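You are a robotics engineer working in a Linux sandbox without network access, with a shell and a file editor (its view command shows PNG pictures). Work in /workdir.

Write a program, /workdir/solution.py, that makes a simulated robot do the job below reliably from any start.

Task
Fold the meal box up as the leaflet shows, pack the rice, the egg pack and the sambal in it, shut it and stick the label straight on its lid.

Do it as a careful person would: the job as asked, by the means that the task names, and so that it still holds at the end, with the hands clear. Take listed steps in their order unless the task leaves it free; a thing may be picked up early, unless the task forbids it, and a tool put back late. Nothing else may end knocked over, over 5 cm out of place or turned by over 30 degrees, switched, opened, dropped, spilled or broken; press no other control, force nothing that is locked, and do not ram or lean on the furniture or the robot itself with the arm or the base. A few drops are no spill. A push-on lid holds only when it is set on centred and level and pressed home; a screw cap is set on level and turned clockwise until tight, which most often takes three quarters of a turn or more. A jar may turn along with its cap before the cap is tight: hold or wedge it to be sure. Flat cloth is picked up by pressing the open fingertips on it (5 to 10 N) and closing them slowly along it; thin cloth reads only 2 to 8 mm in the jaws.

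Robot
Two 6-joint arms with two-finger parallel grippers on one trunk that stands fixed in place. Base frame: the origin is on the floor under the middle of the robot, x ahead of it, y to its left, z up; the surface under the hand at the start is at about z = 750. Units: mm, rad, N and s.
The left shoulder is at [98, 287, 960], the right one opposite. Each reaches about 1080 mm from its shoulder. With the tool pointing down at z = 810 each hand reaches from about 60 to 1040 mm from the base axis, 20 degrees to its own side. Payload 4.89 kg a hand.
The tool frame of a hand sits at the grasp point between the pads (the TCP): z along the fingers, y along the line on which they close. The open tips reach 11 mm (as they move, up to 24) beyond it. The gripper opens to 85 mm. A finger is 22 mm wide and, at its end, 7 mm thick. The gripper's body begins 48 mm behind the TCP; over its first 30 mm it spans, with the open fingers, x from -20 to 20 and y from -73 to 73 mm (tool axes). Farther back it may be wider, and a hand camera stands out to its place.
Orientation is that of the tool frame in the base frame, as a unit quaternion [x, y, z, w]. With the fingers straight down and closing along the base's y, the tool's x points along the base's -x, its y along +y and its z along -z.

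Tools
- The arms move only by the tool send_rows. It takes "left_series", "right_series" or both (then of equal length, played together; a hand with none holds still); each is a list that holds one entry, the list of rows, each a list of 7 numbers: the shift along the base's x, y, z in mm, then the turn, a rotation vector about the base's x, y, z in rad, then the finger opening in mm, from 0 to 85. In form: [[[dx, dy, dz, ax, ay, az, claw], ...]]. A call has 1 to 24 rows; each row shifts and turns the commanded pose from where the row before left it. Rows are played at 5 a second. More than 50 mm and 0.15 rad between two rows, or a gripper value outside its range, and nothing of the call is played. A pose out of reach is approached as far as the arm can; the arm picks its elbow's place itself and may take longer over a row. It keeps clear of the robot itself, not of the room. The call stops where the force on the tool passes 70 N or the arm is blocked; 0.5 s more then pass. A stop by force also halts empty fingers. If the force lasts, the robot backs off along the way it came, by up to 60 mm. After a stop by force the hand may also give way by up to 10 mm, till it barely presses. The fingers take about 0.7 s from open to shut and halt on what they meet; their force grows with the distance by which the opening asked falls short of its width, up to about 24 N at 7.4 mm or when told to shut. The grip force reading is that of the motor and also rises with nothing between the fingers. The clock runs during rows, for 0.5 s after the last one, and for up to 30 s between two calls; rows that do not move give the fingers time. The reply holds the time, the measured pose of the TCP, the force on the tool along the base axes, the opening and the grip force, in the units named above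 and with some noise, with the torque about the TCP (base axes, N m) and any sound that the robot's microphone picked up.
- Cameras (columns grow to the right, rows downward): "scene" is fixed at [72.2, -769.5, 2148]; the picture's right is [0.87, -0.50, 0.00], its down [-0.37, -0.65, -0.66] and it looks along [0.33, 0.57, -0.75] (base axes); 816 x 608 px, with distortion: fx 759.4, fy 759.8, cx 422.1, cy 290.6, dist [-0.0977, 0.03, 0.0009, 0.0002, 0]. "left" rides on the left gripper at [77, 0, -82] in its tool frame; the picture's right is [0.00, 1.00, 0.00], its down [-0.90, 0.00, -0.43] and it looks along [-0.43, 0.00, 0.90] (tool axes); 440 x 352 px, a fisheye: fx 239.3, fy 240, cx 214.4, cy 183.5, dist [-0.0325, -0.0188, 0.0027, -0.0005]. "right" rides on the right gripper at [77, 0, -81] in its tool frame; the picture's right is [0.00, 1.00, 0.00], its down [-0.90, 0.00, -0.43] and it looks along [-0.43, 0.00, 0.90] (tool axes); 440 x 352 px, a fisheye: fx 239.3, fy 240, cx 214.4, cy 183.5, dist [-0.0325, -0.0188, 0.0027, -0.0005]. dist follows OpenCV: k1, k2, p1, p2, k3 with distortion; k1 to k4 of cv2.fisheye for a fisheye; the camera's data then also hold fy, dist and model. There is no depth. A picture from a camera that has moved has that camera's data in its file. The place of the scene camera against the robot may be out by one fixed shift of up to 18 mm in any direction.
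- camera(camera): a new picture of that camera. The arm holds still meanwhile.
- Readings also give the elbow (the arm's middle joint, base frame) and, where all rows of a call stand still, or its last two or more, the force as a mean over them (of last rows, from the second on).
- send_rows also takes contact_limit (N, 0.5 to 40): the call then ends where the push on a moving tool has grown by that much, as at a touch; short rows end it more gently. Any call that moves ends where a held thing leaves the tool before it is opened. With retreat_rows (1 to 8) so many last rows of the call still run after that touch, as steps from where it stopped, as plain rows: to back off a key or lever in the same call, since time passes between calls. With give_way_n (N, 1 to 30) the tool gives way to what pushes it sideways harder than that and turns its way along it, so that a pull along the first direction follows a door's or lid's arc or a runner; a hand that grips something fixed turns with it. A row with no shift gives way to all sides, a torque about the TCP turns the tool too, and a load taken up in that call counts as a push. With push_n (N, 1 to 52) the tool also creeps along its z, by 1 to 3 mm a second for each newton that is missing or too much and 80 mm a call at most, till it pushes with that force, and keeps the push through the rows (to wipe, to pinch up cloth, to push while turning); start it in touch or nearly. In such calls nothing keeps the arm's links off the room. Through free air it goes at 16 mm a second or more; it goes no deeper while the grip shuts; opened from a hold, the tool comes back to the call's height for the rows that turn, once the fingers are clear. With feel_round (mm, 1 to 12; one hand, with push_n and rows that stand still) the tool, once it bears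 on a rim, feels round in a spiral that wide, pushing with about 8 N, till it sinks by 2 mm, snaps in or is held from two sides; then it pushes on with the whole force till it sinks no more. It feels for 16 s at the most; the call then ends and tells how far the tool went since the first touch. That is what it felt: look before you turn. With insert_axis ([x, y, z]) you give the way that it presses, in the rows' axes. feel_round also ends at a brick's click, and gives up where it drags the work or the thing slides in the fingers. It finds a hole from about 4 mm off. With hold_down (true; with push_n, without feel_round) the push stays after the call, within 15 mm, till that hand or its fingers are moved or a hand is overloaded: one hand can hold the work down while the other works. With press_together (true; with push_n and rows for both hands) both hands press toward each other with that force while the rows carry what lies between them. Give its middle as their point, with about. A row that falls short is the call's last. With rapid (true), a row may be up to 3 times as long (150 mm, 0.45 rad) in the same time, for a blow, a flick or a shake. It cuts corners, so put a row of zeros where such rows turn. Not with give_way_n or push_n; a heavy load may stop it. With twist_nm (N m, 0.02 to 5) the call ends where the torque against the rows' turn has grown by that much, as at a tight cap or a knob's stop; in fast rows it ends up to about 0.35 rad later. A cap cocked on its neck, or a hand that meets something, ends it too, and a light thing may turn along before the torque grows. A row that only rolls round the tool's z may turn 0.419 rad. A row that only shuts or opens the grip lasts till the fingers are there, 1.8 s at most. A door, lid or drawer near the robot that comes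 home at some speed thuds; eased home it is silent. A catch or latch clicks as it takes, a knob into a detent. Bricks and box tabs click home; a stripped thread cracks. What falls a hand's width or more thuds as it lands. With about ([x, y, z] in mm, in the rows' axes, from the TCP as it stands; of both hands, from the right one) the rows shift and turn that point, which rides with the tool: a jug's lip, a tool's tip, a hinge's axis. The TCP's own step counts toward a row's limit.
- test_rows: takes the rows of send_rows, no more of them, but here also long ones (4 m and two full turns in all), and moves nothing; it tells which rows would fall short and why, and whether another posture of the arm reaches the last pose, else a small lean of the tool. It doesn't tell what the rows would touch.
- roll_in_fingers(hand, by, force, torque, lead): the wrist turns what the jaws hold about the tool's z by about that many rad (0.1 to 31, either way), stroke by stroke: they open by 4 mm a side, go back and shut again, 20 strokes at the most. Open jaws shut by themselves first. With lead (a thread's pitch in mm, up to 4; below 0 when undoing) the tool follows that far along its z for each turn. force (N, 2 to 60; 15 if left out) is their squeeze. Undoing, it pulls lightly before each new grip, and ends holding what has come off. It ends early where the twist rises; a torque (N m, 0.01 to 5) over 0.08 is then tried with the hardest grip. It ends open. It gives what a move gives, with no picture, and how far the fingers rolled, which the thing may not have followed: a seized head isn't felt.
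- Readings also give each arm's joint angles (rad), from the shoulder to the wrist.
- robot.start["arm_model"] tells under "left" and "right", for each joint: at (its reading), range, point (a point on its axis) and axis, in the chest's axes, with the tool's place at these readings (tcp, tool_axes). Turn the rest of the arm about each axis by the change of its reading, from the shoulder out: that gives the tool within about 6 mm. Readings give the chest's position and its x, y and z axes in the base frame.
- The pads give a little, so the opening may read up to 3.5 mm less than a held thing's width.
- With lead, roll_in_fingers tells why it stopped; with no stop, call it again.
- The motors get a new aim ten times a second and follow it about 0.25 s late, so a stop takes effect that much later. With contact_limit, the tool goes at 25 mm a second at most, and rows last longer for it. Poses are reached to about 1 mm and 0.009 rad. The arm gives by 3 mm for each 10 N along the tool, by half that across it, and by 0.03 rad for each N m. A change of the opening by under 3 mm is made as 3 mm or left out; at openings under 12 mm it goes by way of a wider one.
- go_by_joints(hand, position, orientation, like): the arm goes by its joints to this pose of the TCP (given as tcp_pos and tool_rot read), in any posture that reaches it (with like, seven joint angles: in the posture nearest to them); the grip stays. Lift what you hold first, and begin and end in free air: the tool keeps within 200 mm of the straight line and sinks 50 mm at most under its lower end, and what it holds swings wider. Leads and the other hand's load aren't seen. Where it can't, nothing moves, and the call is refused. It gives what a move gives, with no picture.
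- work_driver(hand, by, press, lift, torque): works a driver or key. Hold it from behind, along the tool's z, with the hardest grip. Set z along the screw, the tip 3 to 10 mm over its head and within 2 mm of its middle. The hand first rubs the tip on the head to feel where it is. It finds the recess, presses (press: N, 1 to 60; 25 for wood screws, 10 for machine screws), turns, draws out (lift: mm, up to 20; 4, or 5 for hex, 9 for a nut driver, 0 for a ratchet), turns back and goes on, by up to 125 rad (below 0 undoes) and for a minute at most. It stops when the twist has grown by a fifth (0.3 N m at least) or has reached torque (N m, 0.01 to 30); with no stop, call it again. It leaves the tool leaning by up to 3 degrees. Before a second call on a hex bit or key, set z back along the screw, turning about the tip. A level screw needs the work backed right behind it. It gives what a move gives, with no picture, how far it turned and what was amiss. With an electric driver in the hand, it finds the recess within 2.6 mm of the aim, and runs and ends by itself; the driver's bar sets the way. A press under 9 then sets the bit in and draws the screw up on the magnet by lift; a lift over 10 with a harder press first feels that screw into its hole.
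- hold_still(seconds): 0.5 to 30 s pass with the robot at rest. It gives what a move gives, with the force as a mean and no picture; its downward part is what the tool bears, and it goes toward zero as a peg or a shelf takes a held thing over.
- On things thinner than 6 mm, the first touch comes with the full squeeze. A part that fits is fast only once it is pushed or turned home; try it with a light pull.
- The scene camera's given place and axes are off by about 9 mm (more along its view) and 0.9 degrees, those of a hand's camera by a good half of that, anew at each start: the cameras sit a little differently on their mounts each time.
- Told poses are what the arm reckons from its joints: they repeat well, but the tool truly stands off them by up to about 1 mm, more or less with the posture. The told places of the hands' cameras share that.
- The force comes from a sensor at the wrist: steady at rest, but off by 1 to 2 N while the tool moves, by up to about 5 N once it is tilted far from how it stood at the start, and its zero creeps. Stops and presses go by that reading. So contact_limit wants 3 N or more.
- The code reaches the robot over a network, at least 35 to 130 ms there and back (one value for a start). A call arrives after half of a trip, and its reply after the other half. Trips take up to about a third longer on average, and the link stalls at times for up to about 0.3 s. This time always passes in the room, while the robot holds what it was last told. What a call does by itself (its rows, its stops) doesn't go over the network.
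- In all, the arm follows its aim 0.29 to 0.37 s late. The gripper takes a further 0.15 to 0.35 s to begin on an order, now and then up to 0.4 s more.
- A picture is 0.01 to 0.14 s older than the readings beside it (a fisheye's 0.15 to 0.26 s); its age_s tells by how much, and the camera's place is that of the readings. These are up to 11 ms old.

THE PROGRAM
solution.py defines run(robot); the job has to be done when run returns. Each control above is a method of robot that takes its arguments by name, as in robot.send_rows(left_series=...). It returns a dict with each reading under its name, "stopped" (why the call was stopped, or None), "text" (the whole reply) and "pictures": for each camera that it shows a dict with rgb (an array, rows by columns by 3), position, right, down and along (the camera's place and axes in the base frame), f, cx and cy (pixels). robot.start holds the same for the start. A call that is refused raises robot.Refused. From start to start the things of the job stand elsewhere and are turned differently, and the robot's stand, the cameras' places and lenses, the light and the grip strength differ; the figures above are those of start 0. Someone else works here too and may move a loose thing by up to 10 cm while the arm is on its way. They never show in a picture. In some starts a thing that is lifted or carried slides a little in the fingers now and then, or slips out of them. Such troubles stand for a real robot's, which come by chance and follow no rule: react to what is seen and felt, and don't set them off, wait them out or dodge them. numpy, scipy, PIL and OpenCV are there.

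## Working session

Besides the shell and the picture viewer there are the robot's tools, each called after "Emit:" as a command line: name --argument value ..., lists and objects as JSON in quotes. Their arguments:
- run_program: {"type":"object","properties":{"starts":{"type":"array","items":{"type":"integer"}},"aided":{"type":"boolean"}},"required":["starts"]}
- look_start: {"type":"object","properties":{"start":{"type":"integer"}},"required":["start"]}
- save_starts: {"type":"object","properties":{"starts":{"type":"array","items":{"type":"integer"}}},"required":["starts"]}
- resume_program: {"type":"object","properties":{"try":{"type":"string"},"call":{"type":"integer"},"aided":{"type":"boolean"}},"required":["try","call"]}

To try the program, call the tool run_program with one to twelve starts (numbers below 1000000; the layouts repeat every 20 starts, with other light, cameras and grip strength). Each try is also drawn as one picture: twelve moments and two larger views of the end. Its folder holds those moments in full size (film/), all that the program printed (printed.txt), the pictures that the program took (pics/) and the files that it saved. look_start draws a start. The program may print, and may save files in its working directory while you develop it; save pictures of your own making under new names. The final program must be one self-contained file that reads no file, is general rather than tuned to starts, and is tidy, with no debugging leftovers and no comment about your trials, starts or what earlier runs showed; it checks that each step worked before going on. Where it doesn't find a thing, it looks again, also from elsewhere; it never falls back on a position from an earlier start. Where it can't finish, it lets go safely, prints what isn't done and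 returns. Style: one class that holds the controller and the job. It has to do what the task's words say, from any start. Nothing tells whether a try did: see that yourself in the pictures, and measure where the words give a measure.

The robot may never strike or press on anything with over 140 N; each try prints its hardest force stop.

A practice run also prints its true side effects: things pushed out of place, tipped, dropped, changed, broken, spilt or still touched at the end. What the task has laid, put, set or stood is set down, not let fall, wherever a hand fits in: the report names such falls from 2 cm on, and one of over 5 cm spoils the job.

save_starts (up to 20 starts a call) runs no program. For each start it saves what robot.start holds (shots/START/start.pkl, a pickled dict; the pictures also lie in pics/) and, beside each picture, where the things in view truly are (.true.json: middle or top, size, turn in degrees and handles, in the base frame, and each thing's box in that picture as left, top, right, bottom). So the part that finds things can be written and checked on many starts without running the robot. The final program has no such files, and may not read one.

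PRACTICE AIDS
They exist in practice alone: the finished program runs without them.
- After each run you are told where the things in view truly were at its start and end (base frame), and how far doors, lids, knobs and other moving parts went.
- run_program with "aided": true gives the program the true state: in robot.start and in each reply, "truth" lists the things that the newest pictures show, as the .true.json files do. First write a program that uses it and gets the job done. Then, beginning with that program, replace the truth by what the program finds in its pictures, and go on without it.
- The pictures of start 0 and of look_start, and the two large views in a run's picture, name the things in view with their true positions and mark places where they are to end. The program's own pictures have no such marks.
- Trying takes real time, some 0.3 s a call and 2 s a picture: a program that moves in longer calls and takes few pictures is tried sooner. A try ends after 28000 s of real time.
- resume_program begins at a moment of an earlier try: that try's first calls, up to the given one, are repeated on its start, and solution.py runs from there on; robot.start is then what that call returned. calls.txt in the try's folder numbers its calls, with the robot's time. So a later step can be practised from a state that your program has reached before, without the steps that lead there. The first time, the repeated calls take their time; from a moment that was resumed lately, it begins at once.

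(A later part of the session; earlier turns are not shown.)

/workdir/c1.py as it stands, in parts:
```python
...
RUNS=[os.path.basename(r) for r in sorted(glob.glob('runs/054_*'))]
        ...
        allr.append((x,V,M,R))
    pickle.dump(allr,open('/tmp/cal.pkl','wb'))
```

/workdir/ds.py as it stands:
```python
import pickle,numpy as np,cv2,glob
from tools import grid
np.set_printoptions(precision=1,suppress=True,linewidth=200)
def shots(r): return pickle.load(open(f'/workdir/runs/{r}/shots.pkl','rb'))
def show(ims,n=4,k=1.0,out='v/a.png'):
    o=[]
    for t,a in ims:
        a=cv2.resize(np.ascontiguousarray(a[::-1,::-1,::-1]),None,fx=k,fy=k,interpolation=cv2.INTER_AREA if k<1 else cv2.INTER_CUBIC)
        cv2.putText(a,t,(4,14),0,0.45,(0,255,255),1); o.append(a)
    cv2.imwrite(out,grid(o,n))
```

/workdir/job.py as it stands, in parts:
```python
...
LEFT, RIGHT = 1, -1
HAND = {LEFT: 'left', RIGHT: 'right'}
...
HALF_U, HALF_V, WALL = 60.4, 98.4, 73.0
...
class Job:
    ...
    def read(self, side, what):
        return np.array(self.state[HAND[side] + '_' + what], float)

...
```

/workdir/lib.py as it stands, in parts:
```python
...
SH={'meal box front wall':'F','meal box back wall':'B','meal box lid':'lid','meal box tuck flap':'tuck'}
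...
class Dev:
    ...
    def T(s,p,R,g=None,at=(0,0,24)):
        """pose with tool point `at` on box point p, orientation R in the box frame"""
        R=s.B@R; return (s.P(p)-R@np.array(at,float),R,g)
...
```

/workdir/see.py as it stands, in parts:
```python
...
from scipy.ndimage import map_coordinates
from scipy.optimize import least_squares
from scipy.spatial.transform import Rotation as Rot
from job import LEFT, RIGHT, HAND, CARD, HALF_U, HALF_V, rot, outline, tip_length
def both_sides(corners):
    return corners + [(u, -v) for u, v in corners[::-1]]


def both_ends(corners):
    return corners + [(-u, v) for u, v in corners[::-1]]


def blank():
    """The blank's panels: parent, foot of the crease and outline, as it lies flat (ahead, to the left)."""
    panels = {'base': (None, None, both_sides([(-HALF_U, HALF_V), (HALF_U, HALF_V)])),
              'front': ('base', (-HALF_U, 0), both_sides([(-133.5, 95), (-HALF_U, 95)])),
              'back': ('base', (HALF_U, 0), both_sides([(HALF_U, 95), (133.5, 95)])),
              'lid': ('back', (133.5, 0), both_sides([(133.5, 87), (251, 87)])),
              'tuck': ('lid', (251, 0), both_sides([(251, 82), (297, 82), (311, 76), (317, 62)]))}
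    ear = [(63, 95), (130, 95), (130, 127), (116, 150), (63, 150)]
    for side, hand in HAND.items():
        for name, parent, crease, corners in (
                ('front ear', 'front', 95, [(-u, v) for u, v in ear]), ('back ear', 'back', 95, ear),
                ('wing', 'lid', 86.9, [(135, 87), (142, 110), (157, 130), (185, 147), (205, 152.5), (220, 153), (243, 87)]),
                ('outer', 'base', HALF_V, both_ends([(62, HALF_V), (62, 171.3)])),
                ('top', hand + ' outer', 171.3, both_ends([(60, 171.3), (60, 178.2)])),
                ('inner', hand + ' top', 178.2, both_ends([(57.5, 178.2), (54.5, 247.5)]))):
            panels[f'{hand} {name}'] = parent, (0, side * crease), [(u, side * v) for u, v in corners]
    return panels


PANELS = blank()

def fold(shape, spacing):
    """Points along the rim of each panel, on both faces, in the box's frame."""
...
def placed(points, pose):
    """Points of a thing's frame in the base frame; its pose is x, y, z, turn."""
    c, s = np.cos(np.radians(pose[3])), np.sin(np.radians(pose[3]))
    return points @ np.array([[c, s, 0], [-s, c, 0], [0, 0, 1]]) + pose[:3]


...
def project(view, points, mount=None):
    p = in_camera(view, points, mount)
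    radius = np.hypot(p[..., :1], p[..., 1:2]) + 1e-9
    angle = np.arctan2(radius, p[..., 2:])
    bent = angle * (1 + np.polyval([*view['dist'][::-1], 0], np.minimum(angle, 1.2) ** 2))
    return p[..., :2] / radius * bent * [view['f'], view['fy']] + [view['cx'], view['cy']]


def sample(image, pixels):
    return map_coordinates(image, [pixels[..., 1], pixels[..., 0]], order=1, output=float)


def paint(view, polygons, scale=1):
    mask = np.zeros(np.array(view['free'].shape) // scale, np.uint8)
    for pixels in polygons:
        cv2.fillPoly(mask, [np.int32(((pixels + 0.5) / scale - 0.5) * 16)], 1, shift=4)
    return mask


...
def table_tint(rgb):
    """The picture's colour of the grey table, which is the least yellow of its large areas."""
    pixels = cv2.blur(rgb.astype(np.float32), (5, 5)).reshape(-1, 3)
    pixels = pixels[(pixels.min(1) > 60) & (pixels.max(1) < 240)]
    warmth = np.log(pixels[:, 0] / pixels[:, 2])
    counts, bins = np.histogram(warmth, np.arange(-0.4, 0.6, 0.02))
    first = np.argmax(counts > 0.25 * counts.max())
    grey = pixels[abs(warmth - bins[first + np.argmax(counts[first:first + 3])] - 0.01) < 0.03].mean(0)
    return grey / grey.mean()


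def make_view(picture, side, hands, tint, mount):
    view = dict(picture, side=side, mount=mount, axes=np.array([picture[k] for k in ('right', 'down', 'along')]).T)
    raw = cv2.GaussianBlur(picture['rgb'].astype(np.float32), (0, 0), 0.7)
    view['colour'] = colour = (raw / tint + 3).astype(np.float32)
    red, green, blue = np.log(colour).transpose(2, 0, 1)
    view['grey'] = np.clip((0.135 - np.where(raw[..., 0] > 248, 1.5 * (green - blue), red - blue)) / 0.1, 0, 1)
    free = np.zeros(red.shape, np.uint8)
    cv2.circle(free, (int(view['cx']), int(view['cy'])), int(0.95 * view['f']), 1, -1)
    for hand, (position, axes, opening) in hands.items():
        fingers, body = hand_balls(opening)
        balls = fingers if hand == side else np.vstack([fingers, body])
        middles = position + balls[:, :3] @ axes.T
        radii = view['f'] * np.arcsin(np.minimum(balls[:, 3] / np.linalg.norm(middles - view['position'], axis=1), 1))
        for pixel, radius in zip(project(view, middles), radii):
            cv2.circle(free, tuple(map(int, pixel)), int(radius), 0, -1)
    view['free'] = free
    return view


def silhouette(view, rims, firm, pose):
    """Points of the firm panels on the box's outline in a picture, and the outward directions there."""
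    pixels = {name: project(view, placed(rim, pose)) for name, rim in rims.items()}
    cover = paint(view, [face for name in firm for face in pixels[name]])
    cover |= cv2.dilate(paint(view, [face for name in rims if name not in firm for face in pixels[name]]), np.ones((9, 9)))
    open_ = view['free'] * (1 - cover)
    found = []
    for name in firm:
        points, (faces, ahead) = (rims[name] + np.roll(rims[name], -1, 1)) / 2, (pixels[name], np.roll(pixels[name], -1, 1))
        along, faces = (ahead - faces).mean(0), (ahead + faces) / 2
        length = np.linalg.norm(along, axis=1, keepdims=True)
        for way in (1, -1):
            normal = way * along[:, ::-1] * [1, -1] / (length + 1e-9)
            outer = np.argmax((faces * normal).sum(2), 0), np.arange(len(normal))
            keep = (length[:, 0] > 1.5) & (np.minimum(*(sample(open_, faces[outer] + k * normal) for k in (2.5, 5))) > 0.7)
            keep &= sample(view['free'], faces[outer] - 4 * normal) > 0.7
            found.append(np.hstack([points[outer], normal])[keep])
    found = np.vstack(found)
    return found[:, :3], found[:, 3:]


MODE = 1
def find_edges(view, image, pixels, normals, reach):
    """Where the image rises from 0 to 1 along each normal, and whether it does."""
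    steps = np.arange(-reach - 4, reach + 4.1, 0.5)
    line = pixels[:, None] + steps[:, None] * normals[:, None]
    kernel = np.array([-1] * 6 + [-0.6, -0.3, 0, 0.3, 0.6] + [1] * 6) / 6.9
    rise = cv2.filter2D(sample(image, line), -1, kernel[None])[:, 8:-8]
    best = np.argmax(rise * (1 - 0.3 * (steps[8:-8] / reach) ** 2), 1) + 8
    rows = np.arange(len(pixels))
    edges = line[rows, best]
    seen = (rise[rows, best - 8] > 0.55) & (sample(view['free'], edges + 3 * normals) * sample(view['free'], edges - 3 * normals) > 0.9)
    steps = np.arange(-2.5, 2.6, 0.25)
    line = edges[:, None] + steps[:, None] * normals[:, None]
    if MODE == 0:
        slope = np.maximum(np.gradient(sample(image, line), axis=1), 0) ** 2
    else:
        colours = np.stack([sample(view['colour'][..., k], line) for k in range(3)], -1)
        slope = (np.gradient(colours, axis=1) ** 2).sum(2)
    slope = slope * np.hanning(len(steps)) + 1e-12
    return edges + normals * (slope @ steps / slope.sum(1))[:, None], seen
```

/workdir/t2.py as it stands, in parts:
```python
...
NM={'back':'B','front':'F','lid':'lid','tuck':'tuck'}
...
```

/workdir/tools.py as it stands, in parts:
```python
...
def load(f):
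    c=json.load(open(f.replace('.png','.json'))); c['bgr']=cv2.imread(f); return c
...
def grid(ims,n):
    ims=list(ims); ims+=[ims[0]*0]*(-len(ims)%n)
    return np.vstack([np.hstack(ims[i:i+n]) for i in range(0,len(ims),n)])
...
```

View /workdir/v/a.png

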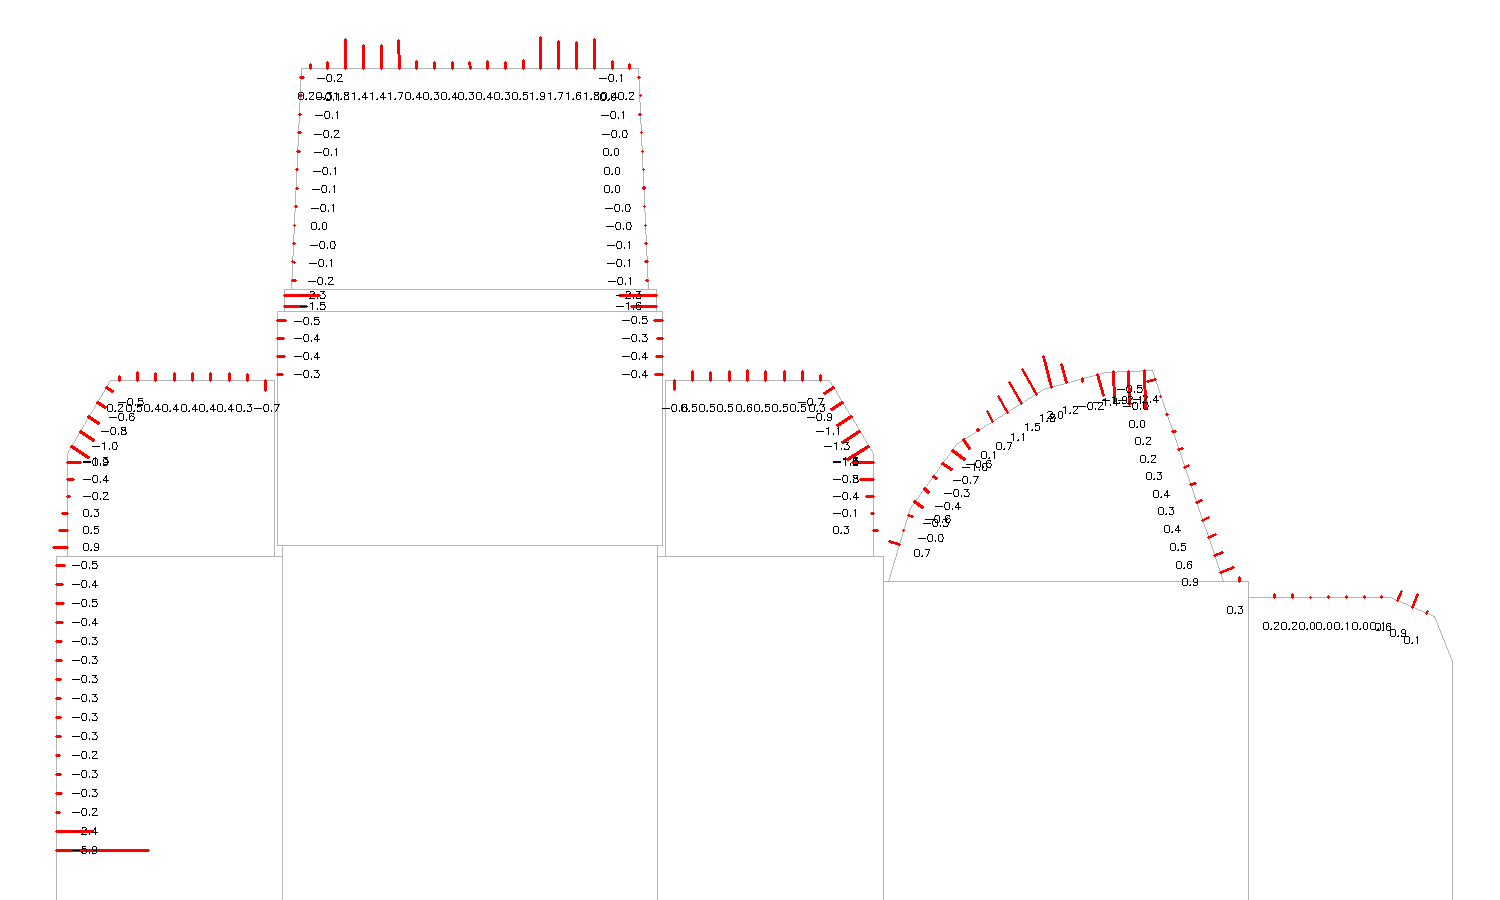

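View /workdir/v/b.png

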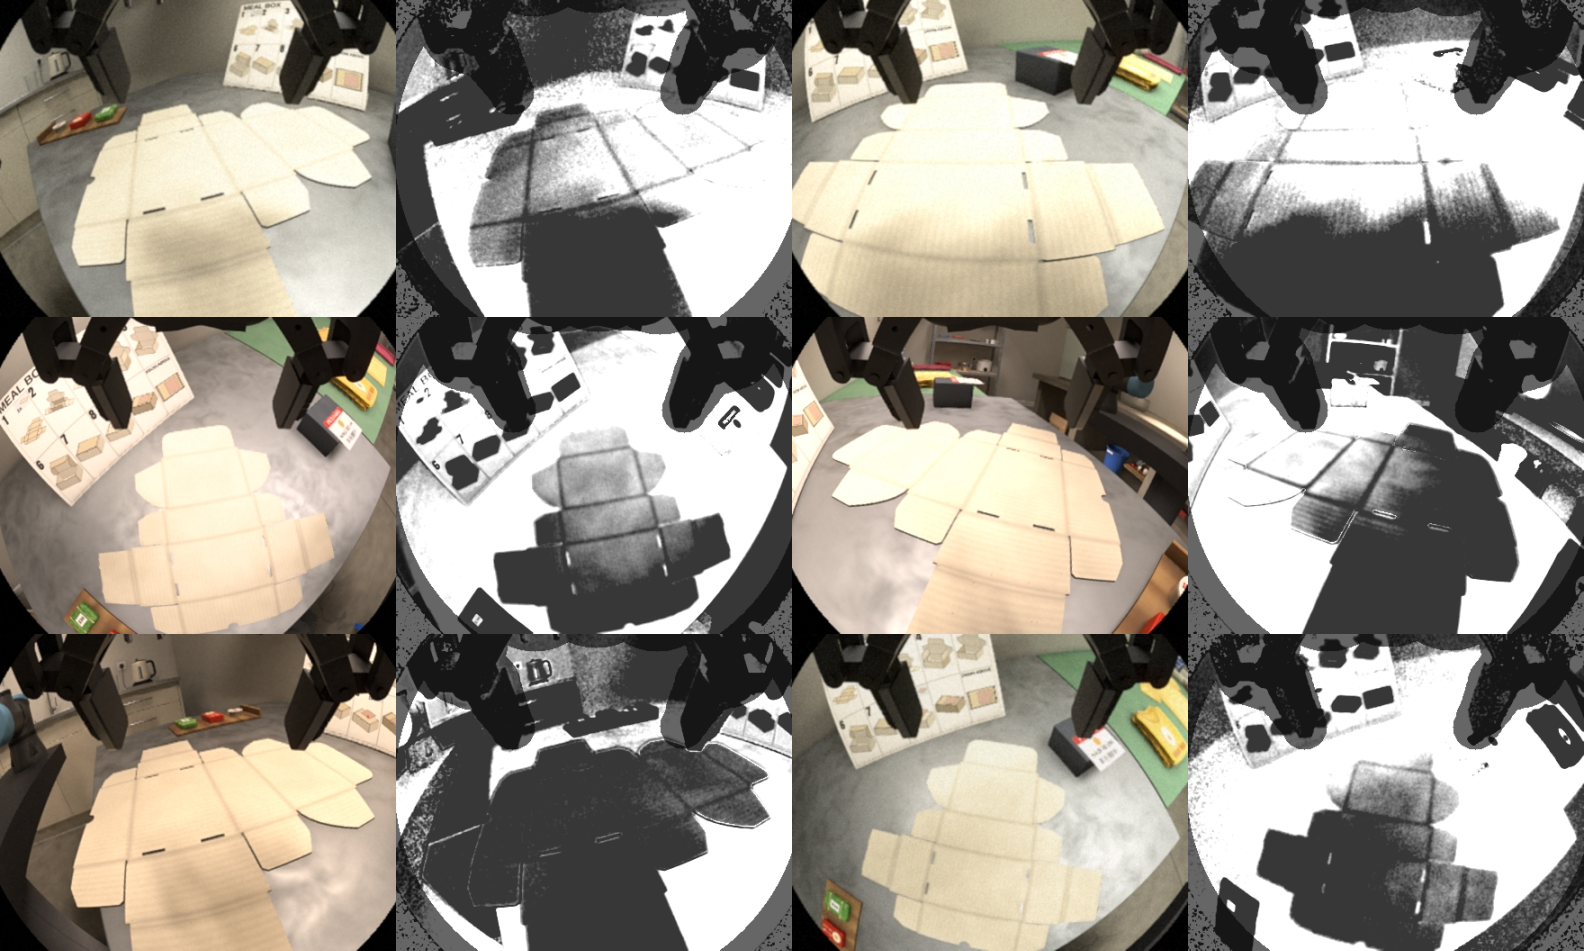

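```bash
cd /workdir; cat > c3.py <<'EOF'
from c1 import *
allr=pickle.load(open('/tmp/cal.pkl','rb')); rims=fold({},6); ims=[]
for k,(x,V,M,R) in enumerate(allr):
  for s in (0,4):
    im=np.full((200,260,3),255,np.uint8)
    for v in V[s:s+4]:
        m=paint(v,[project(v,placed(r[1],x[:4])) for r in rims.values()]); a=cv2.blur(v['rgb'].astype(np.float32),(3,3))
        ins=cv2.erode(m,np.ones((9,9)))*v['free']>0; out=(cv2.dilate(m,np.ones((41,41)))-cv2.dilate(m,np.ones((9,9))))*v['free']>0
        for kk,col in((ins,(0,0,255)),(out,(255,0,0))):
            p=a[kk][::7]; X=p[:,1].astype(int); Y=np.clip(150-np.log((p[:,0]+1)/(p[:,2]+1))*300,0,199).astype(int); im[Y,X]=col
    cv2.putText(im,RUNS[k][9:]+' mx %d'%max(np.percentile(v['rgb'].max(2),99.9) for v in V[s:s+4]),(4,14),0,0.45,(0,0,0)); im[:,200]=200; im[150]=200; im[:,-1]=0; im[-1]=0; ims.append(im)
cv2.imwrite('v/a.png',grid(ims,6))
EOF
python c3.py
```

```text
(no output)
```

View /workdir/v/a.png

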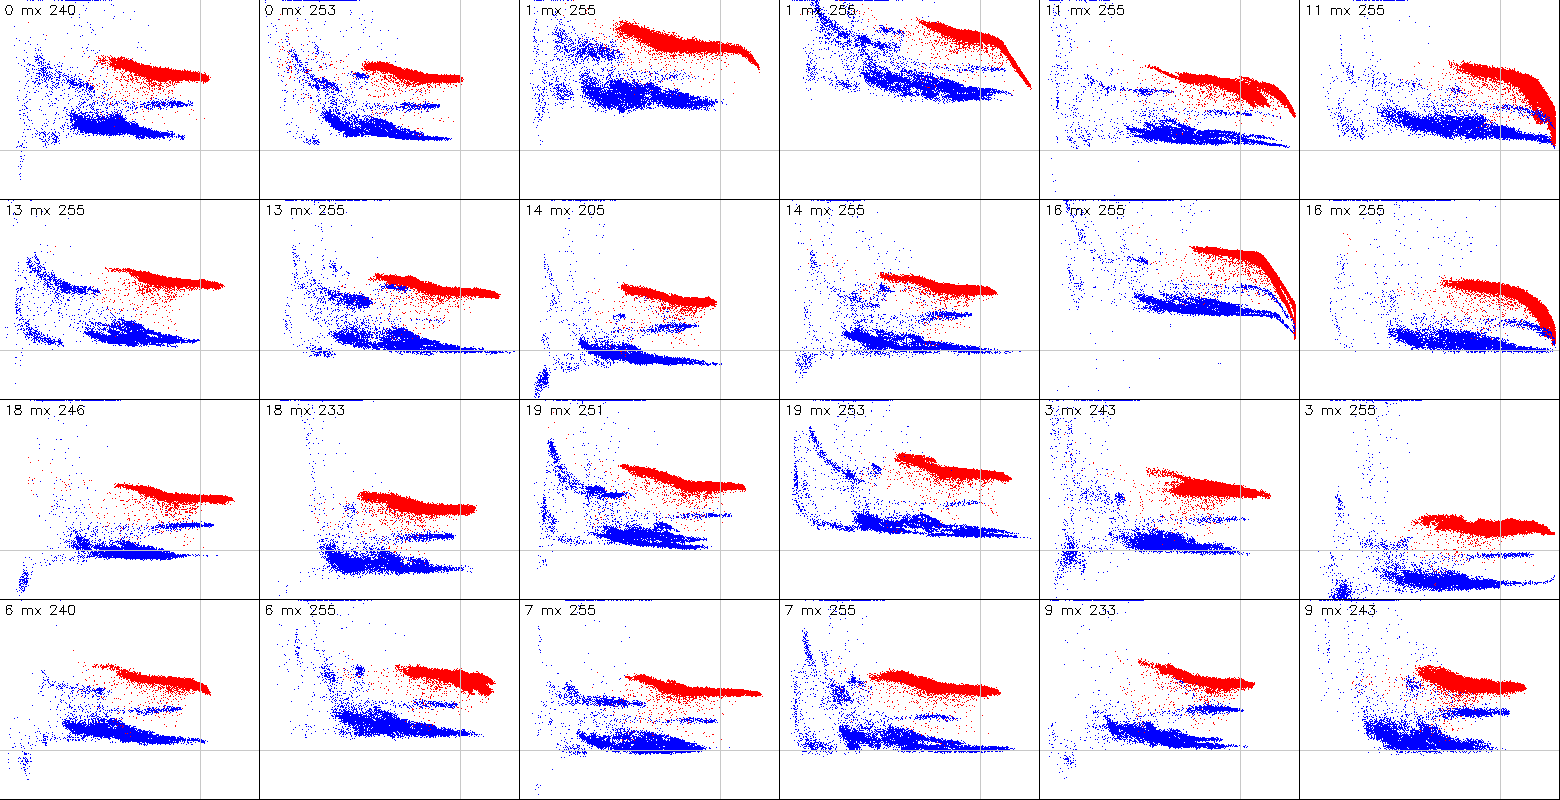

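```bash
cd /workdir; cat lib.py | head -30; python - <<'EOF'
from ds import *
from lib import SH
import os
for r in ['054_start1','054_start14','054_start7']:
    S=shots(r); now={}; print(r)
    for i,s in enumerate(S):
        new={SH[n]:round(t['now']) for n,t in s['truth'].items() if n in SH}
        d={k:v for k,v in new.items() if abs(v-now.get(k,0))>=1}; now.update(d)
        if d and (i>29 or r=='054_start1'): print(' ',i,s['tag'],' '.join(f'{k}={v}' for k,v in d.items()))
EOF
```

```text
import numpy as np, time, cv2
from scipy.spatial.transform import Rotation as Rot, Slerp
np.set_printoptions(precision=1,suppress=True,linewidth=200)
DOWN=Rot.from_quat([0,1,0,0]).as_matrix()
def Rz(a): return Rot.from_euler('z',a,degrees=True).as_matrix()
def Ry(a): return Rot.from_euler('y',a,degrees=True).as_matrix()
def Rx(a): return Rot.from_euler('x',a,degrees=True).as_matrix()
def unit(v): v=np.array(v,float); return v/np.linalg.norm(v)
SH={'meal box front wall':'F','meal box back wall':'B','meal box lid':'lid','meal box tuck flap':'tuck'}
for s in ('left','right'):
    for k,n in (('front ear','fe'),('back ear','be'),('outer wall','out'),('wall top','top'),('inner wall','in'),('lid wing','wing')):
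        SH[f'meal box {s} {k}']=s[0].upper()+n
class Dev:
    def __init__(s,r):
        s.r=r; s.st=r.start; s.cmd={}; s.g={}; s.t0=time.time()
        for h in ('left','right'):
            s.sync(h); s.g[h]=float(np.clip(s.st[h+'_gripper_width'],0,85))
        s.box()
    def sync(s,h): s.cmd[h]=s.pose(h)
    def pose(s,h): return np.array(s.st[h+'_tcp_pos'],float),Rot.from_quat(s.st[h+'_tool_rot']).as_matrix()
    def thing(s,n):
        for t in s.st.get('truth',[]):
            if t['name']==n: return t
    def box(s):
        b=s.thing('meal box')
        if b: s.o=np.array([b['centre'][0],b['centre'][1],750.]); s.B=Rz(b['yaw']+90)
    def P(s,u,v=None,z=None): return s.o+s.B@np.array(u if v is None else [u,v,z],float)
    def tip(s,h,L=24):
        p,R=s.pose(h); return s.B.T@(p+R[:,2]*L-s.o)
    def T(s,p,R,g=None,at=(0,0,24)):
054_start1
  10 side held Rwing=1
  11 back done Rbe=-21 Lbe=-21
  12 back done lid=1 B=86
  13 slid tuck=1
  14 slid B=83
  16 side held F=20
  17 front done Rfe=-12 Lfe=-12
  18 side held F=85
  19 side held Lfe=-11
  20 ear done Rfe=-11
  21 ear done Rfe=87 Rbe=87
  22 ear done B=77
  24 side held B=84 F=76
  27 ear done Lfe=87 Lbe=85
  28 side held F=78
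  30 stood F=86 B=87
  32 side lifted Lin=20 Ltop=-1
  33 rolled Ltop=92 Lout=90 Rfe=86 Lfe=90 Lin=88
  34 rolled lid=0 F=88 Lbe=90 B=88
  36 side lifted Rin=20 Rtop=-1
  37 rolled Ltop=91 Rtop=92 Rout=90 Rfe=90 Rin=88
  38 rolled Rbe=90
  40 gripped F=89
  51 tuck held tuck=0 lid=-1 B=89
  52 wing done lid=-2 Lwing=86 B=90 Rtop=91
  53 wing done lid=-1
  55 wing done Rwing=85
  56 tuck done tuck=45 lid=0 F=90 B=89
  58 lid shut Rtop=94 Lwing=89 Rwing=88 Lin=89
  61 lid shut lid=91
  62 over lid Rin=86 F=89 tuck=88
  63 laid Rtop=93 Rwing=89
  64 labelled lid=92 B=91
054_start14
  30 stood F=86 tuck=0 B=87
  32 side lifted Lin=19 Ltop=-1
  33 rolled Ltop=89 Lout=90 Lfe=90 Lin=90 Lbe=90
  34 rolled lid=0 F=88 B=88
  36 side lifted Rin=20 Rtop=-1
  37 rolled Rtop=92 Rout=90 Rfe=90 Lin=91 Rin=87
  38 rolled Rbe=90
  41 packed F=89
  51 tuck held tuck=-1 lid=-1 B=89
  52 wing done Lwing=84 B=90
  53 wing done Rin=88
  55 wing done tuck=0 Rwing=87
  56 tuck done tuck=45 lid=0 B=89
  57 wall held tuck=44 lid=-1 F=90
  58 lid shut Ltop=88 Lwing=89 Rwing=89
  62 over lid lid=91 F=89 tuck=88
  64 labelled lid=92 B=91
054_start7
  30 stood tuck=-1 B=88
  32 slid lid=1 F=86 tuck=1 B=84
  34 side lifted Lin=20 Ltop=-1
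  35 rolled Ltop=86 Lout=90 Lfe=90 Lin=93 Lbe=90
  36 rolled lid=0 B=87
  38 slid lid=-1 F=88 tuck=-1 B=88
  40 side lifted Rin=20
  41 rolled Rtop=89 Rout=90 Rfe=90 Rin=90
  42 rolled Rbe=90 lid=0
  44 gripped Lin=94
  45 packed F=89
  55 tuck held B=89
  56 wing done tuck=0 lid=-1 Lwing=86 B=90
  59 wing done lid=-2 Rwing=86
  60 tuck done tuck=40 lid=2 F=90
  61 wall held tuck=37 Rin=91 lid=-1
  62 lid shut Lwing=89 Rwing=89
  63 lid shut lid=82 tuck=97
  66 over lid F=89
  67 laid tuck=96
  68 labelled lid=92 Ltop=85 Rtop=88 B=91 tuck=88
```

```bash
cd /workdir; python - <<'EOF'
s=open('see.py').read()
a=s.index('def blank():'); b=s.index('PANELS = blank()')
s=s[:a]+'''def blank():
    """The blank's panels: parent, foot of the crease and outline, as it lies flat (ahead, to the left)."""
    panels = {'base': (None, None, both_sides([(-HALF_U, HALF_V), (HALF_U, HALF_V)])),
              'front': ('base', (-HALF_U, 0), both_sides([(-122, 4), (-126, 10), (-133.2, 13), (-133.2, 95), (-HALF_U, 95)])),
              'back': ('base', (HALF_U, 0), both_sides([(HALF_U, 95), (133.5, 95)])),
              'lid': ('back', (133.5, 0), both_sides([(133.5, 87), (251, 87)])),
              'tuck': ('lid', (251, 0), both_sides([(251, 82), (299, 82), (311, 76.5), (317, 62)]))}
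    ear = [(63, 95), (130.8, 95), (128.7, 127), (115.7, 150.4), (63, 150.4)]
    for side, hand in HAND.items():
        for name, parent, crease, corners in (
                ('front ear', 'front', 95, [(-u, v) for u, v in ear]), ('back ear', 'back', 95, ear),
                ('wing', 'lid', 86.9, [(134.4, 87), (142.4, 110), (157.8, 129.4), (184, 148.6), (198, 150.4), (220, 150.4), (243.7, 87)]),
                ('outer', 'base', HALF_V, both_ends([(61.6, HALF_V), (61.6, 171.3)])),
                ('top', hand + ' outer', 171.3, both_ends([(57.7, 171.3), (57.7, 178.2)])),
                ('inner', hand + ' top', 178.2, both_ends([(57.4, 178.2), (54.4, 247.7), (44, 247.7), (43, 249.6), (20, 249.6), (19, 247.7)]))):
            panels[f'{hand} {name}'] = parent, (0, side * crease), [(u, side * v) for u, v in corners]
    return panels


'''+s[b:]
s=s.replace('''    view['grey'] = np.clip((0.135 - np.where(raw[..., 0] > 248, 1.5 * (green - blue), red - blue)) / 0.1, 0, 1)
''','''    limit = np.interp(raw[..., :2].mean(2), [40, 140, 210, 235, 255], [0.15, 0.09, 0.075, 0.045, -0.04])
    view['table'] = np.clip(0.5 + (limit - red + blue) / 0.09, 0, 1)
''')
s=s.replace("    view['free'] = free\n","    view['free'] = free\n    view['coarse'] = {k: cv2.resize(view['table'] * free, None, fx=1 / k, fy=1 / k, interpolation=cv2.INTER_AREA) for k in (2, 4)}\n")
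s=s[:s.index('def silhouette')]+'''def silhouette(view, rims, firm, pose):
    """Points of the firm parts on a thing's outline in a picture, and the outward steps there (a pixel or a millimetre)."""
    pixels = {name: project(view, placed(rim, pose)) for name, rim in rims.items()}
    cover = paint(view, [face for name in firm for face in pixels[name]])
    cover |= cv2.dilate(paint(view, [face for name in rims if name not in firm for face in pixels[name]]), np.ones((9, 9)))
    clear = view['free'] * (1 - cover)
    found = []
    for name in firm:
        points, ahead = (rims[name] + np.roll(rims[name], -1, 1)) / 2, np.roll(pixels[name], -1, 1)
        along, faces = (ahead - pixels[name]).mean(0), (ahead + pixels[name]) / 2
        length = np.linalg.norm(along, axis=1, keepdims=True) + 1e-9
        stretch = np.maximum(view['f'] / np.linalg.norm(placed(points[0], pose) - view['position'], axis=1, keepdims=True), 1)
        for way in (1, -1):
            step = way * along[:, ::-1] * [1, -1] / length * stretch
            outer = np.argmax((faces * step).sum(2), 0), np.arange(len(step))
            keep = np.min([sample(image, faces[outer] + k * step) for image, k in ((clear, 2.5), (clear, 5), (view['free'], -4))], 0) > 0.7
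            found.append(np.hstack([points[outer], step])[keep & (length[:, 0] > 1.5)])
    found = np.vstack(found)
    return found[:, :3], found[:, 3:]


def find_edges(view, outside, pixels, steps, reach):
    """Where the image 'outside' rises from 0 to 1 along each outward step, and whether it does."""
    offsets = np.arange(-reach - 4, reach + 4.1, 0.5)
    line = pixels[:, None] + offsets[:, None] * steps[:, None]
    kernel = np.array([[-1] * 6 + [-0.6, -0.3, 0, 0.3, 0.6] + [1] * 6]) / 6.9
    rise = cv2.filter2D(sample(outside, line), -1, kernel)[:, 8:-8]
    best = np.arange(len(pixels)), np.argmax(rise * (1 - 0.3 * (offsets[8:-8] / reach) ** 2), 1)
    edges = line[:, 8:-8][best]
    seen = (rise[best] > 0.45) & (sample(view['free'], edges + 3 * steps) * sample(view['free'], edges - 3 * steps) > 0.9)
    offsets = np.arange(-2.5, 2.6, 0.25)
    line = edges[:, None] + offsets[:, None] * steps[:, None]
    slope = sum(np.gradient(sample(view['colour'][..., k], line), axis=1) ** 2 for k in range(3)) * np.hanning(len(offsets)) + 1e-12
    return edges + steps * (slope @ offsets / slope.sum(1))[:, None], seen


def track(views, outside, rims, firm, pose, spread, reaches):
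    """Fits a pose to the edges in the pictures, and, if spread has twelve more entries, also how the cameras sit on the hands.

    Returns the pose, the share of the outline that was found, and how far the pose may be off (mm).
    """
    mounts = {view['side']: view['mount'] for view in views}
    x = np.concatenate([pose] + [mounts.get(side, np.zeros(6)) for side in HAND])
    basis = np.eye(16)[np.flatnonzero(spread)] * np.pad(spread, (0, 16 - len(spread)))
    change = np.zeros(len(basis))
    for reach in reaches:
        slopes, misses, seen = [], [], []
        for view in views:
            points, steps = silhouette(view, rims, firm, x[:4])
            if len(points) == 0:
                continue
            mount = slice(4, 10) if view['side'] == LEFT else slice(10, 16)
            pixels = [project(view, placed(points, y[:4]), y[mount]) for y in (x, *(x + basis / 100))]
            edges, found = find_edges(view, view[outside], pixels[0], steps, reach)
            across = steps / (steps ** 2).sum(1, keepdims=True)
            slopes.append(100 * ((pixels[1:] - pixels[0]) * across).sum(2).T)
            misses.append(((edges - pixels[0]) * across).sum(1))
            seen.append(found)
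        if not seen:
            return pose, 0.0, np.inf
        slopes, misses, seen = np.vstack(slopes), np.concatenate(misses), np.concatenate(seen)
        step = np.zeros(len(basis))
        for width in (reach, reach / 2, reach / 3, reach / 4, reach / 4):
            weights = seen / (1 + ((misses - slopes @ step) / width) ** 2) ** 2 / 4
            step = np.linalg.solve(slopes.T * weights @ slopes + np.eye(len(basis)), slopes.T * weights @ misses - change)
        change, x = change + step, x + step @ basis
        for side, mount in mounts.items():
            mount[:] = x[4:10] if side == LEFT else x[10:]
    fits = seen & (abs(misses - slopes @ step) < 1.6)
    found, whole = (slopes.T * k @ slopes / 4 + np.eye(len(basis)) for k in (fits, 1))
    doubt = np.sqrt(np.diag(basis.T @ np.linalg.inv(found) @ basis))
    return x[:4], np.linalg.eigvals(np.linalg.solve(whole, found)).real.min(), np.max(doubt[:4] * [1, 1, 0, 2])


def contrast(views, rims, pose, scale):
    """How much table shows just outside the box's outline, less what shows inside it."""
    points, ends = placed(np.vstack([rim.mean(0) for rim in rims.values()]), pose), np.cumsum([rim.shape[1] for rim in rims.values()])
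    total = 0.0
    for view in views:
        mask = paint(view, np.split(project(view, points), ends[:-1]), scale)
        total += (view['coarse'][scale] * (cv2.dilate(mask, np.ones((5, 5))) - 2.0 * mask)).sum()
    return total


def search(views, rims, pose, ranges):
    """The likeliest poses of the box within the given ranges of x, y and turn."""
    steps = np.array([24.0, 24.0, 9.0])

    def best(middle, ranges, steps, count):
        grid = np.meshgrid(*(np.arange(-(r // s), r // s + 1) * s for r, s in zip(ranges, steps)))
        poses = middle + np.insert(np.stack(grid, -1).reshape(-1, 3), 2, 0, axis=1)
        return poses[np.argsort([-contrast(views, rims, p, 4) for p in poses])[:count]]

    poses = best(pose, ranges, steps, 5)
    for k in (2, 3, 5):
        poses = [best(p, steps / k, steps / k, 1)[0] for p in poses]
    return sorted(poses, key=lambda p: -contrast(views, rims, p, 4))
'''
s=s.replace("from scipy.optimize import least_squares\n","")
s=s.replace("pixels = pixels[(pixels.min(1) > 60) & (pixels.max(1) < 240)]","pixels = pixels[(pixels.min(1) > 70) & (pixels.max(1) < 230)]")
open('see.py','w').write(s)
EOF
cat > c1.py <<'EOF'
from ds import *
import see
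from see import *
import glob,os,sys,time
from lib import SH
from t2 import NM
def hands(st): return {s:(np.array(st[HAND[s]+'_tcp_pos']),Rot.from_quat(st[HAND[s]+'_tool_rot']).as_matrix(),min(st[HAND[s]+'_gripper_width'],85)) for s in HAND}
def tpose(s):
    b=s['truth'].get('meal box'); 
    return np.array([*b['centre'][:2],750,b['yaw']+90]) if b else np.array([*s['origin'],np.degrees(np.arctan2(s['axes'][1,0],s['axes'][0,0]))])
def calib(S,sz=1.0):
    idx={LEFT:range(4),RIGHT:range(4,8)}
    tint={s:np.median([table_tint(S[i]['pics'][HAND[s]]['rgb']) for i in idx[s][:3]],0) for s in HAND}
    mount={s:np.zeros(6) for s in HAND}
    V=[make_view(S[i]['pics'][HAND[s]],s,hands(S[i]['state']),tint[s],mount[s]) for s in HAND for i in idx[s]]
    rims=fold({},6)
    pose,sup,dbt=track(V,'table',rims,list(rims),tpose(S[0])+[3,-3,0,1],[30,30,sz,10]+[3,3,7,.4,.4,.4]*2,(16,10,5,3,3))
    return pose,sup,tint,mount,V
def views(s,tint,mount): return [make_view(s['pics'][HAND[k]],k,hands(s['state']),tint[k],mount[k]) for k in HAND]
def firm(shape):
    locked=[h for h in HAND.values() if shape.get(h+' top',0)>80]
    def flat(n): return n is None or (not shape.get(n,0) and flat(PANELS[n][0]))
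    return [n for n in PANELS if flat(n)]+[f'{h} {p}' for h in locked for p in('outer','top')]+['front']*(len(locked)==2)
RUNS=[os.path.basename(r) for r in sorted(glob.glob('runs/054_*'))]
if __name__=='__main__':
    np.set_printoptions(precision=1); allr=[]
    for r in RUNS:
        S=shots(r); x,sup,tint,mount,V=calib(S); rims=fold({},6)
        print(r[9:],x-tpose(S[0]),mount[1],mount[-1],'%.2f'%sup,np.array([100*track([v],'table',rims,list(rims),x,[8,8,0,3],(3,))[1] for v in V]).astype(int))
        allr.append((x,tint,mount))
    pickle.dump(allr,open('/tmp/cal.pkl','wb'))
EOF
time python c1.py
cat > c2.py <<'EOF'
from c1 import *
allr=pickle.load(open('/tmp/cal.pkl','rb')); rng=np.random.default_rng(0)
for r,(x0,tint,mount) in zip(RUNS,allr):
    if r[9:] not in sys.argv[1:]: continue
    S=shots(r); print(r); o=''
    for i,s in enumerate(S):
        if i<8: continue
        sh=dict(s['shape'])
        if s['tag']=='side lifted': sh[('right' if 'left top' in sh else 'left')+' inner']=20
        t=tpose(s); t[2]=x0[2]; V=views(s,tint,mount)
        p,sup,d=track(V,'table',fold(sh,6),firm(sh),t+rng.normal(size=4)*[3,3,0,1],[15,15,0,5],(12,6,3,3))
        e=p-t; e[:3]=s['axes'].T@e[:3]
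        o+=f"{i} {s['tag'][:9]:9s} {e[0]:4.1f} {e[1]:4.1f} {e[3]:4.1f} s{sup:.2f} d{d:.1f} |"+('\n' if i%4==3 else ' ')
    print(o)
EOF
time python c2.py 1 14
```

```text
0 [ 0.7 -0.8  0.4  0.2] [ 6.4  1.3 10.6 -0.1  0.3 -0.6] [-2.8  4.1 -1.3 -0.7  0.2 -0. ] 0.96 [100  99 100  97  99  98  97  99]
1 [1.1 0.5 0.2 0.3] [ 2.   1.3  2.   0.2  0.3 -0.1] [ 1.7  3.6 13.   0.1  0.5 -0.2] 0.68 [83 88 69 99 90 86 56 79]
11 [ 0.3 -0.9  1.   0.6] [ 5.2  0.6 -0.5 -0.4 -0.1  0.2] [ 0.9 -3.3  6.7 -0.1  0.4 -0.2] 0.84 [98 99 99 95 88 99 96 73]
13 [0.9 0.6 0.4 0.3] [2.6 0.4 3.6 0.1 0.9 0.3] [-0.2 -1.5  8.2 -0.1  0.  -0.1] 0.57 [82 90 66 99 82 81 38 78]
14 [-0.1  0.8  0.6 -0.4] [ 3.8 -4.3  0.4  0.4 -0.6 -0.5] [-1.7  1.6  0.7 -0.1  0.   0.5] 0.96 [ 98 100 100  96 100  99  98  96]
16 [ 0.1  0.3  0.9 -0. ] [-0.9 -1.1 -2.6 -0.2  0.4  0.1] [-3.  -3.5 -7.4 -0.5 -0.3  0.4] 0.57 [ 96  99  39  97  95  98  98 100]
18 [-1.2 -0.2  0.4  0.6] [-2.2  1.8 -7.1  0.4 -0.2 -0. ] [ 0.3 -2.9  9.  -0.4  0.3  0.1] 0.91 [ 99 100  99  96 100  99  98  97]
19 [ 1.2  0.1  1.2 -0.4] [ 1.6  0.7 -6.  -0.2 -0.1 -0. ] [-1.5 -1.4 -6.5  0.3  0.1 -0.4] 0.76 [ 86  93  69  64  86  86  85 100]
3 [ 0.6 -0.5  0.9  0.4] [ 3.8  1.3 -5.6  0.1  0.4  0.3] [-3.5 -3.5  0.5  0.4  0.1 -0.1] 0.96 [100 100  99  96 100  98  99 100]
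6 [0.  0.5 0.8 0.6] [-1.1 -2.5 -1.2 -0.4 -0.2 -0.4] [-1.6 -0.2 15.2 -0.3  0.3  0.1] 0.96 [100  99  99  96  99  99  97  99]
7 [ 0.7 -0.8  0.8 -0.3] [-4.3 -2.9  8.7  0.6 -0.   0.5] [ 1.6 -1.7  3.6 -0.   0.2  0.3] 0.63 [90 84 51 97 94 92 66 96]
9 [ 0.7  0.5  1.2 -0.4] [-1.3  0.6  3.8  0.1  0.1  0.3] [-3.9 -2.6 13.7 -0.6  0.3 -0.1] 0.85 [100 100  99  94  99  98  96  94]
054_start1
8 start      0.9 -0.1  0.3 s0.83 d0.3 | 9 base held  0.8  0.1  0.3 s0.88 d0.5 | 10 side held  1.5  2.1  0.1 s0.82 d0.7 | 11 back done  0.1 -1.2 -0.2 s0.69 d0.4 |
12 back done  0.8  1.3 -0.1 s0.71 d0.4 | 13 slid      -0.1  0.3 -0.1 s1.00 d0.3 | 14 slid       1.0 -0.7 -0.4 s0.94 d0.4 | 15 base held  1.2 -0.8 -0.4 s1.00 d0.6 |
16 side held  0.0  2.4  0.2 s0.87 d3.2 | 17 front don  0.7 -0.2 -0.0 s0.96 d0.4 | 18 side held  0.5 -0.8 -0.0 s0.53 d0.5 | 19 side held  1.1  1.1 -0.1 s0.96 d0.5 |
20 ear done   0.8  0.7  0.0 s0.97 d0.4 | 21 ear done   0.4  0.0  0.4 s1.00 d0.4 | 22 ear done   0.8  2.4  0.5 s1.00 d0.5 | 23 slid       0.3 -0.1 -0.3 s0.97 d0.4 |
24 side held -0.3 -1.3 -0.4 s0.67 d0.4 | 25 side held -0.0 -1.1 -0.4 s0.78 d0.4 | 26 ear done  -0.8 -0.9 -0.2 s0.73 d0.4 | 27 ear done   1.2  0.7  0.3 s0.97 d0.4 |
28 side held  0.7 -1.1  0.2 s0.66 d0.5 | 29 stood      0.2  0.6  0.4 s1.00 d0.4 | 30 stood      0.6  3.7  0.4 s0.92 d0.4 | 31 held       1.0  3.8  0.4 s1.00 d1.2 |
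32 side lift -1.3 -1.7  0.1 s1.00 d14.7 | 33 rolled     1.3  1.8 -0.0 s0.56 d1.6 | 34 rolled    -0.0  0.2  0.2 s1.00 d1.0 | 35 held       0.6 -0.5  0.1 s0.45 d1.2 |
36 side lift  0.6  1.2 -0.3 s0.89 d0.8 | 37 rolled    -0.1 -0.4  0.0 s1.00 d0.9 | 38 rolled     0.3 -1.5 -0.1 s0.84 d1.1 | 39 rolled    -0.1 -2.0  0.1 s0.99 d1.2 |
40 gripped    0.3  2.6 -0.3 s0.79 d0.8 | 41 packed    -0.7  0.3 -0.0 s1.00 d0.6 | 42 packed    -0.3 -1.2  0.4 s0.88 d1.2 | 43 packed    -0.2 -1.9  0.1 s1.00 d1.3 |
44 gripped    0.4  0.9 -0.2 s0.96 d0.7 | 45 packed    -0.7  2.4 -0.1 s0.90 d0.6 | 46 packed    -0.4 -1.3  0.2 s1.00 d1.3 | 47 packed    -0.3 -1.3  0.3 s1.00 d1.3 |
48 gripped   -0.1  1.9  0.0 s0.87 d0.7 | 49 packed    -0.4  1.4 -0.1 s1.00 d0.6 | 50 packed    -0.0  0.4 -0.2 s0.98 d0.8 | 51 tuck held -0.0  0.4 -0.0 s1.00 d0.7 |
52 wing done  1.2 -0.1  0.6 s1.00 d0.7 | 53 wing done  1.5 -0.5  0.3 s1.00 d0.8 | 54 tuck held  1.5 -1.0  0.2 s0.94 d0.7 | 55 wing done  1.9 -1.1  0.1 s0.96 d0.7 |
56 tuck done  1.1 -0.5 -0.1 s0.92 d0.6 | 57 wall held  1.2 -0.4 -0.2 s0.82 d0.6 | 58 lid shut   1.0 -0.6  0.3 s0.62 d1.0 | 59 lid shut   0.8  1.0  0.2 s1.00 d1.7 |
60 lid shut   0.8  1.0  0.2 s0.98 d1.6 | 61 lid shut   0.8  1.4  0.2 s1.00 d1.6 | 62 over lid   1.2  0.1  0.4 s0.91 d0.4 | 63 laid       1.2  0.3  0.1 s0.90 d0.5 |
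64 labelled   0.6  1.8  0.1 s0.87 d0.5 | 
054_start14
8 start      0.9  2.4 -0.9 s0.69 d0.3 | 9 base held  0.8  1.3 -0.5 s0.99 d0.5 | 10 side held  2.2  5.9 -0.0 s0.05 d2.3 | 11 back done -0.2  1.6  0.4 s1.00 d0.3 |
12 back done -0.1  1.0  0.3 s0.99 d0.4 | 13 slid       0.0  0.0 -0.2 s1.00 d0.4 | 14 slid       0.3 -1.4 -0.5 s0.98 d0.3 | 15 base held  1.2 -0.5 -0.7 s0.99 d0.7 |
16 side held -1.0 -0.0 -0.1 s1.00 d3.5 | 17 front don  0.1  0.6  0.3 s1.00 d0.4 | 18 side held  0.1  0.2  0.3 s1.00 d0.5 | 19 side held -0.4  0.9  0.2 s1.00 d0.5 |
20 ear done  -0.7 -0.2  0.1 s0.97 d0.5 | 21 ear done   1.1  0.8 -0.4 s1.00 d0.4 | 22 ear done   0.4  1.4 -0.5 s1.00 d0.5 | 23 slid       0.0  0.7 -0.1 s1.00 d0.4 |
24 side held -0.2 -0.1 -0.2 s0.91 d0.4 | 25 side held -0.4 -0.6 -0.0 s0.93 d0.4 | 26 ear done   0.5 -0.4 -0.2 s0.96 d0.4 | 27 ear done   1.1  0.7 -0.6 s1.00 d0.4 |
28 side held  0.9 -0.1 -0.5 s0.91 d0.4 | 29 stood      1.0  0.2 -0.5 s1.00 d0.4 | 30 stood     -0.4  0.8 -0.6 s1.00 d0.4 | 31 held      -1.9  1.0 -0.6 s1.00 d0.5 |
32 side lift -1.6 -0.5 -0.6 s1.00 d15.0 | 33 rolled     0.8 -0.4 -0.7 s1.00 d1.5 | 34 rolled    -0.2 -1.6 -0.6 s1.00 d1.1 | 35 held      -1.1 -0.3 -0.3 s0.82 d0.7 |
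36 side lift -1.2 -0.0 -0.3 s0.65 d0.7 | 37 rolled    -0.3  0.2 -0.1 s1.00 d0.9 | 38 rolled     0.8 -0.3  0.3 s0.78 d1.3 | 39 rolled     0.6 -0.6  0.3 s1.00 d1.3 |
40 gripped    0.1 -0.5  0.7 s0.74 d0.8 | 41 packed    -0.5 -2.5  0.5 s1.00 d0.6 | 42 packed     0.8 -0.3  0.3 s1.00 d1.3 | 43 packed     0.8 -0.6  0.3 s1.00 d1.3 |
44 gripped   -2.1 -1.0  0.2 s0.88 d0.7 | 45 packed    -0.7  0.1  0.3 s1.00 d0.6 | 46 packed     0.7 -0.2  0.2 s1.00 d1.3 | 47 packed     0.9 -0.5  0.2 s1.00 d1.3 |
48 gripped   -1.6 -0.8  0.5 s0.76 d0.7 | 49 packed     0.3 -0.9  0.4 s1.00 d0.6 | 50 packed     0.4  0.3  0.2 s1.00 d0.8 | 51 tuck held  0.1  0.4 -0.0 s1.00 d0.7 |
52 wing done  0.1  0.8 -0.1 s1.00 d0.7 | 53 wing done  1.4 -3.2 -0.5 s0.98 d0.8 | 54 tuck held  1.4 -0.3 -0.3 s1.00 d0.7 | 55 wing done  1.9 -0.2 -0.7 s1.00 d0.7 |
56 tuck done -0.2 -0.4 -0.3 s1.00 d0.6 | 57 wall held  1.1 -0.4 -1.1 s0.92 d0.6 | 58 lid shut   1.4  1.5 -0.3 s1.00 d0.9 | 59 lid shut   1.0  0.0 -0.4 s1.00 d1.4 |
60 lid shut   1.0  0.1 -0.4 s1.00 d1.6 | 61 lid shut   1.0  0.1 -0.3 s1.00 d1.7 | 62 over lid   0.9  0.4 -0.3 s0.69 d0.5 | 63 laid       1.0 -0.2 -0.8 s0.89 d0.5 |
64 labelled   1.0  0.9  0.2 s0.98 d0.5 | 
real	0m6.384s
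user	0m5.939s
sys	0m0.421s

real	0m5.097s
user	0m5.156s
sys	0m0.136s
```

```bash
cd /workdir; cat >> c1.py <<'EOF'
def overlay(v,rims,fm,pose,key='table',k=2,reach=4,img=None):
    a=v['rgb'] if img is None else np.repeat(((v[img]*200+55)*(0.5+0.5*v['free'])).astype(np.uint8)[...,None],3,2)
    a=cv2.resize(a,None,fx=k,fy=k,interpolation=cv2.INTER_CUBIC); T=lambda p:tuple(np.int32(((p+0.5)*k-0.5)*16))
    P,N=silhouette(v,rims,fm,pose)
    if len(P):
        px=project(v,placed(P,pose)); E,ok=find_edges(v,v[key],px,N,reach)
        for p,e,o in zip(px,E,ok):
            cv2.circle(a,T(p),20,(0,255,0) if o else (255,0,0),-1,cv2.LINE_AA,4)
            if o: cv2.line(a,T(p),T(p+5*(e-p)),(0,0,255),1,cv2.LINE_AA,4)
    return a
EOF
cat > c3.py <<'EOF'
from c1 import *
allr=dict(zip(RUNS,pickle.load(open('/tmp/cal.pkl','rb')))); ims=[]
for r,i,c,img in(('1',30,0,None),('1',30,1,None),('14',10,0,None),('14',10,1,None),('13',6,1,'table'),('14',53,1,None)):
    r='054_start'+r; x0,tint,mount=allr[r]; s=shots(r)[i]; t=tpose(s); t[2]=x0[2]; sh=s['shape']
    ims.append((f'{r} {i}',overlay(views(s,tint,mount)[c],fold(sh,6),firm(sh),t,img=img,k=1.5)))
show(ims,3)
EOF
python c3.py
```

```text
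(no output)
```

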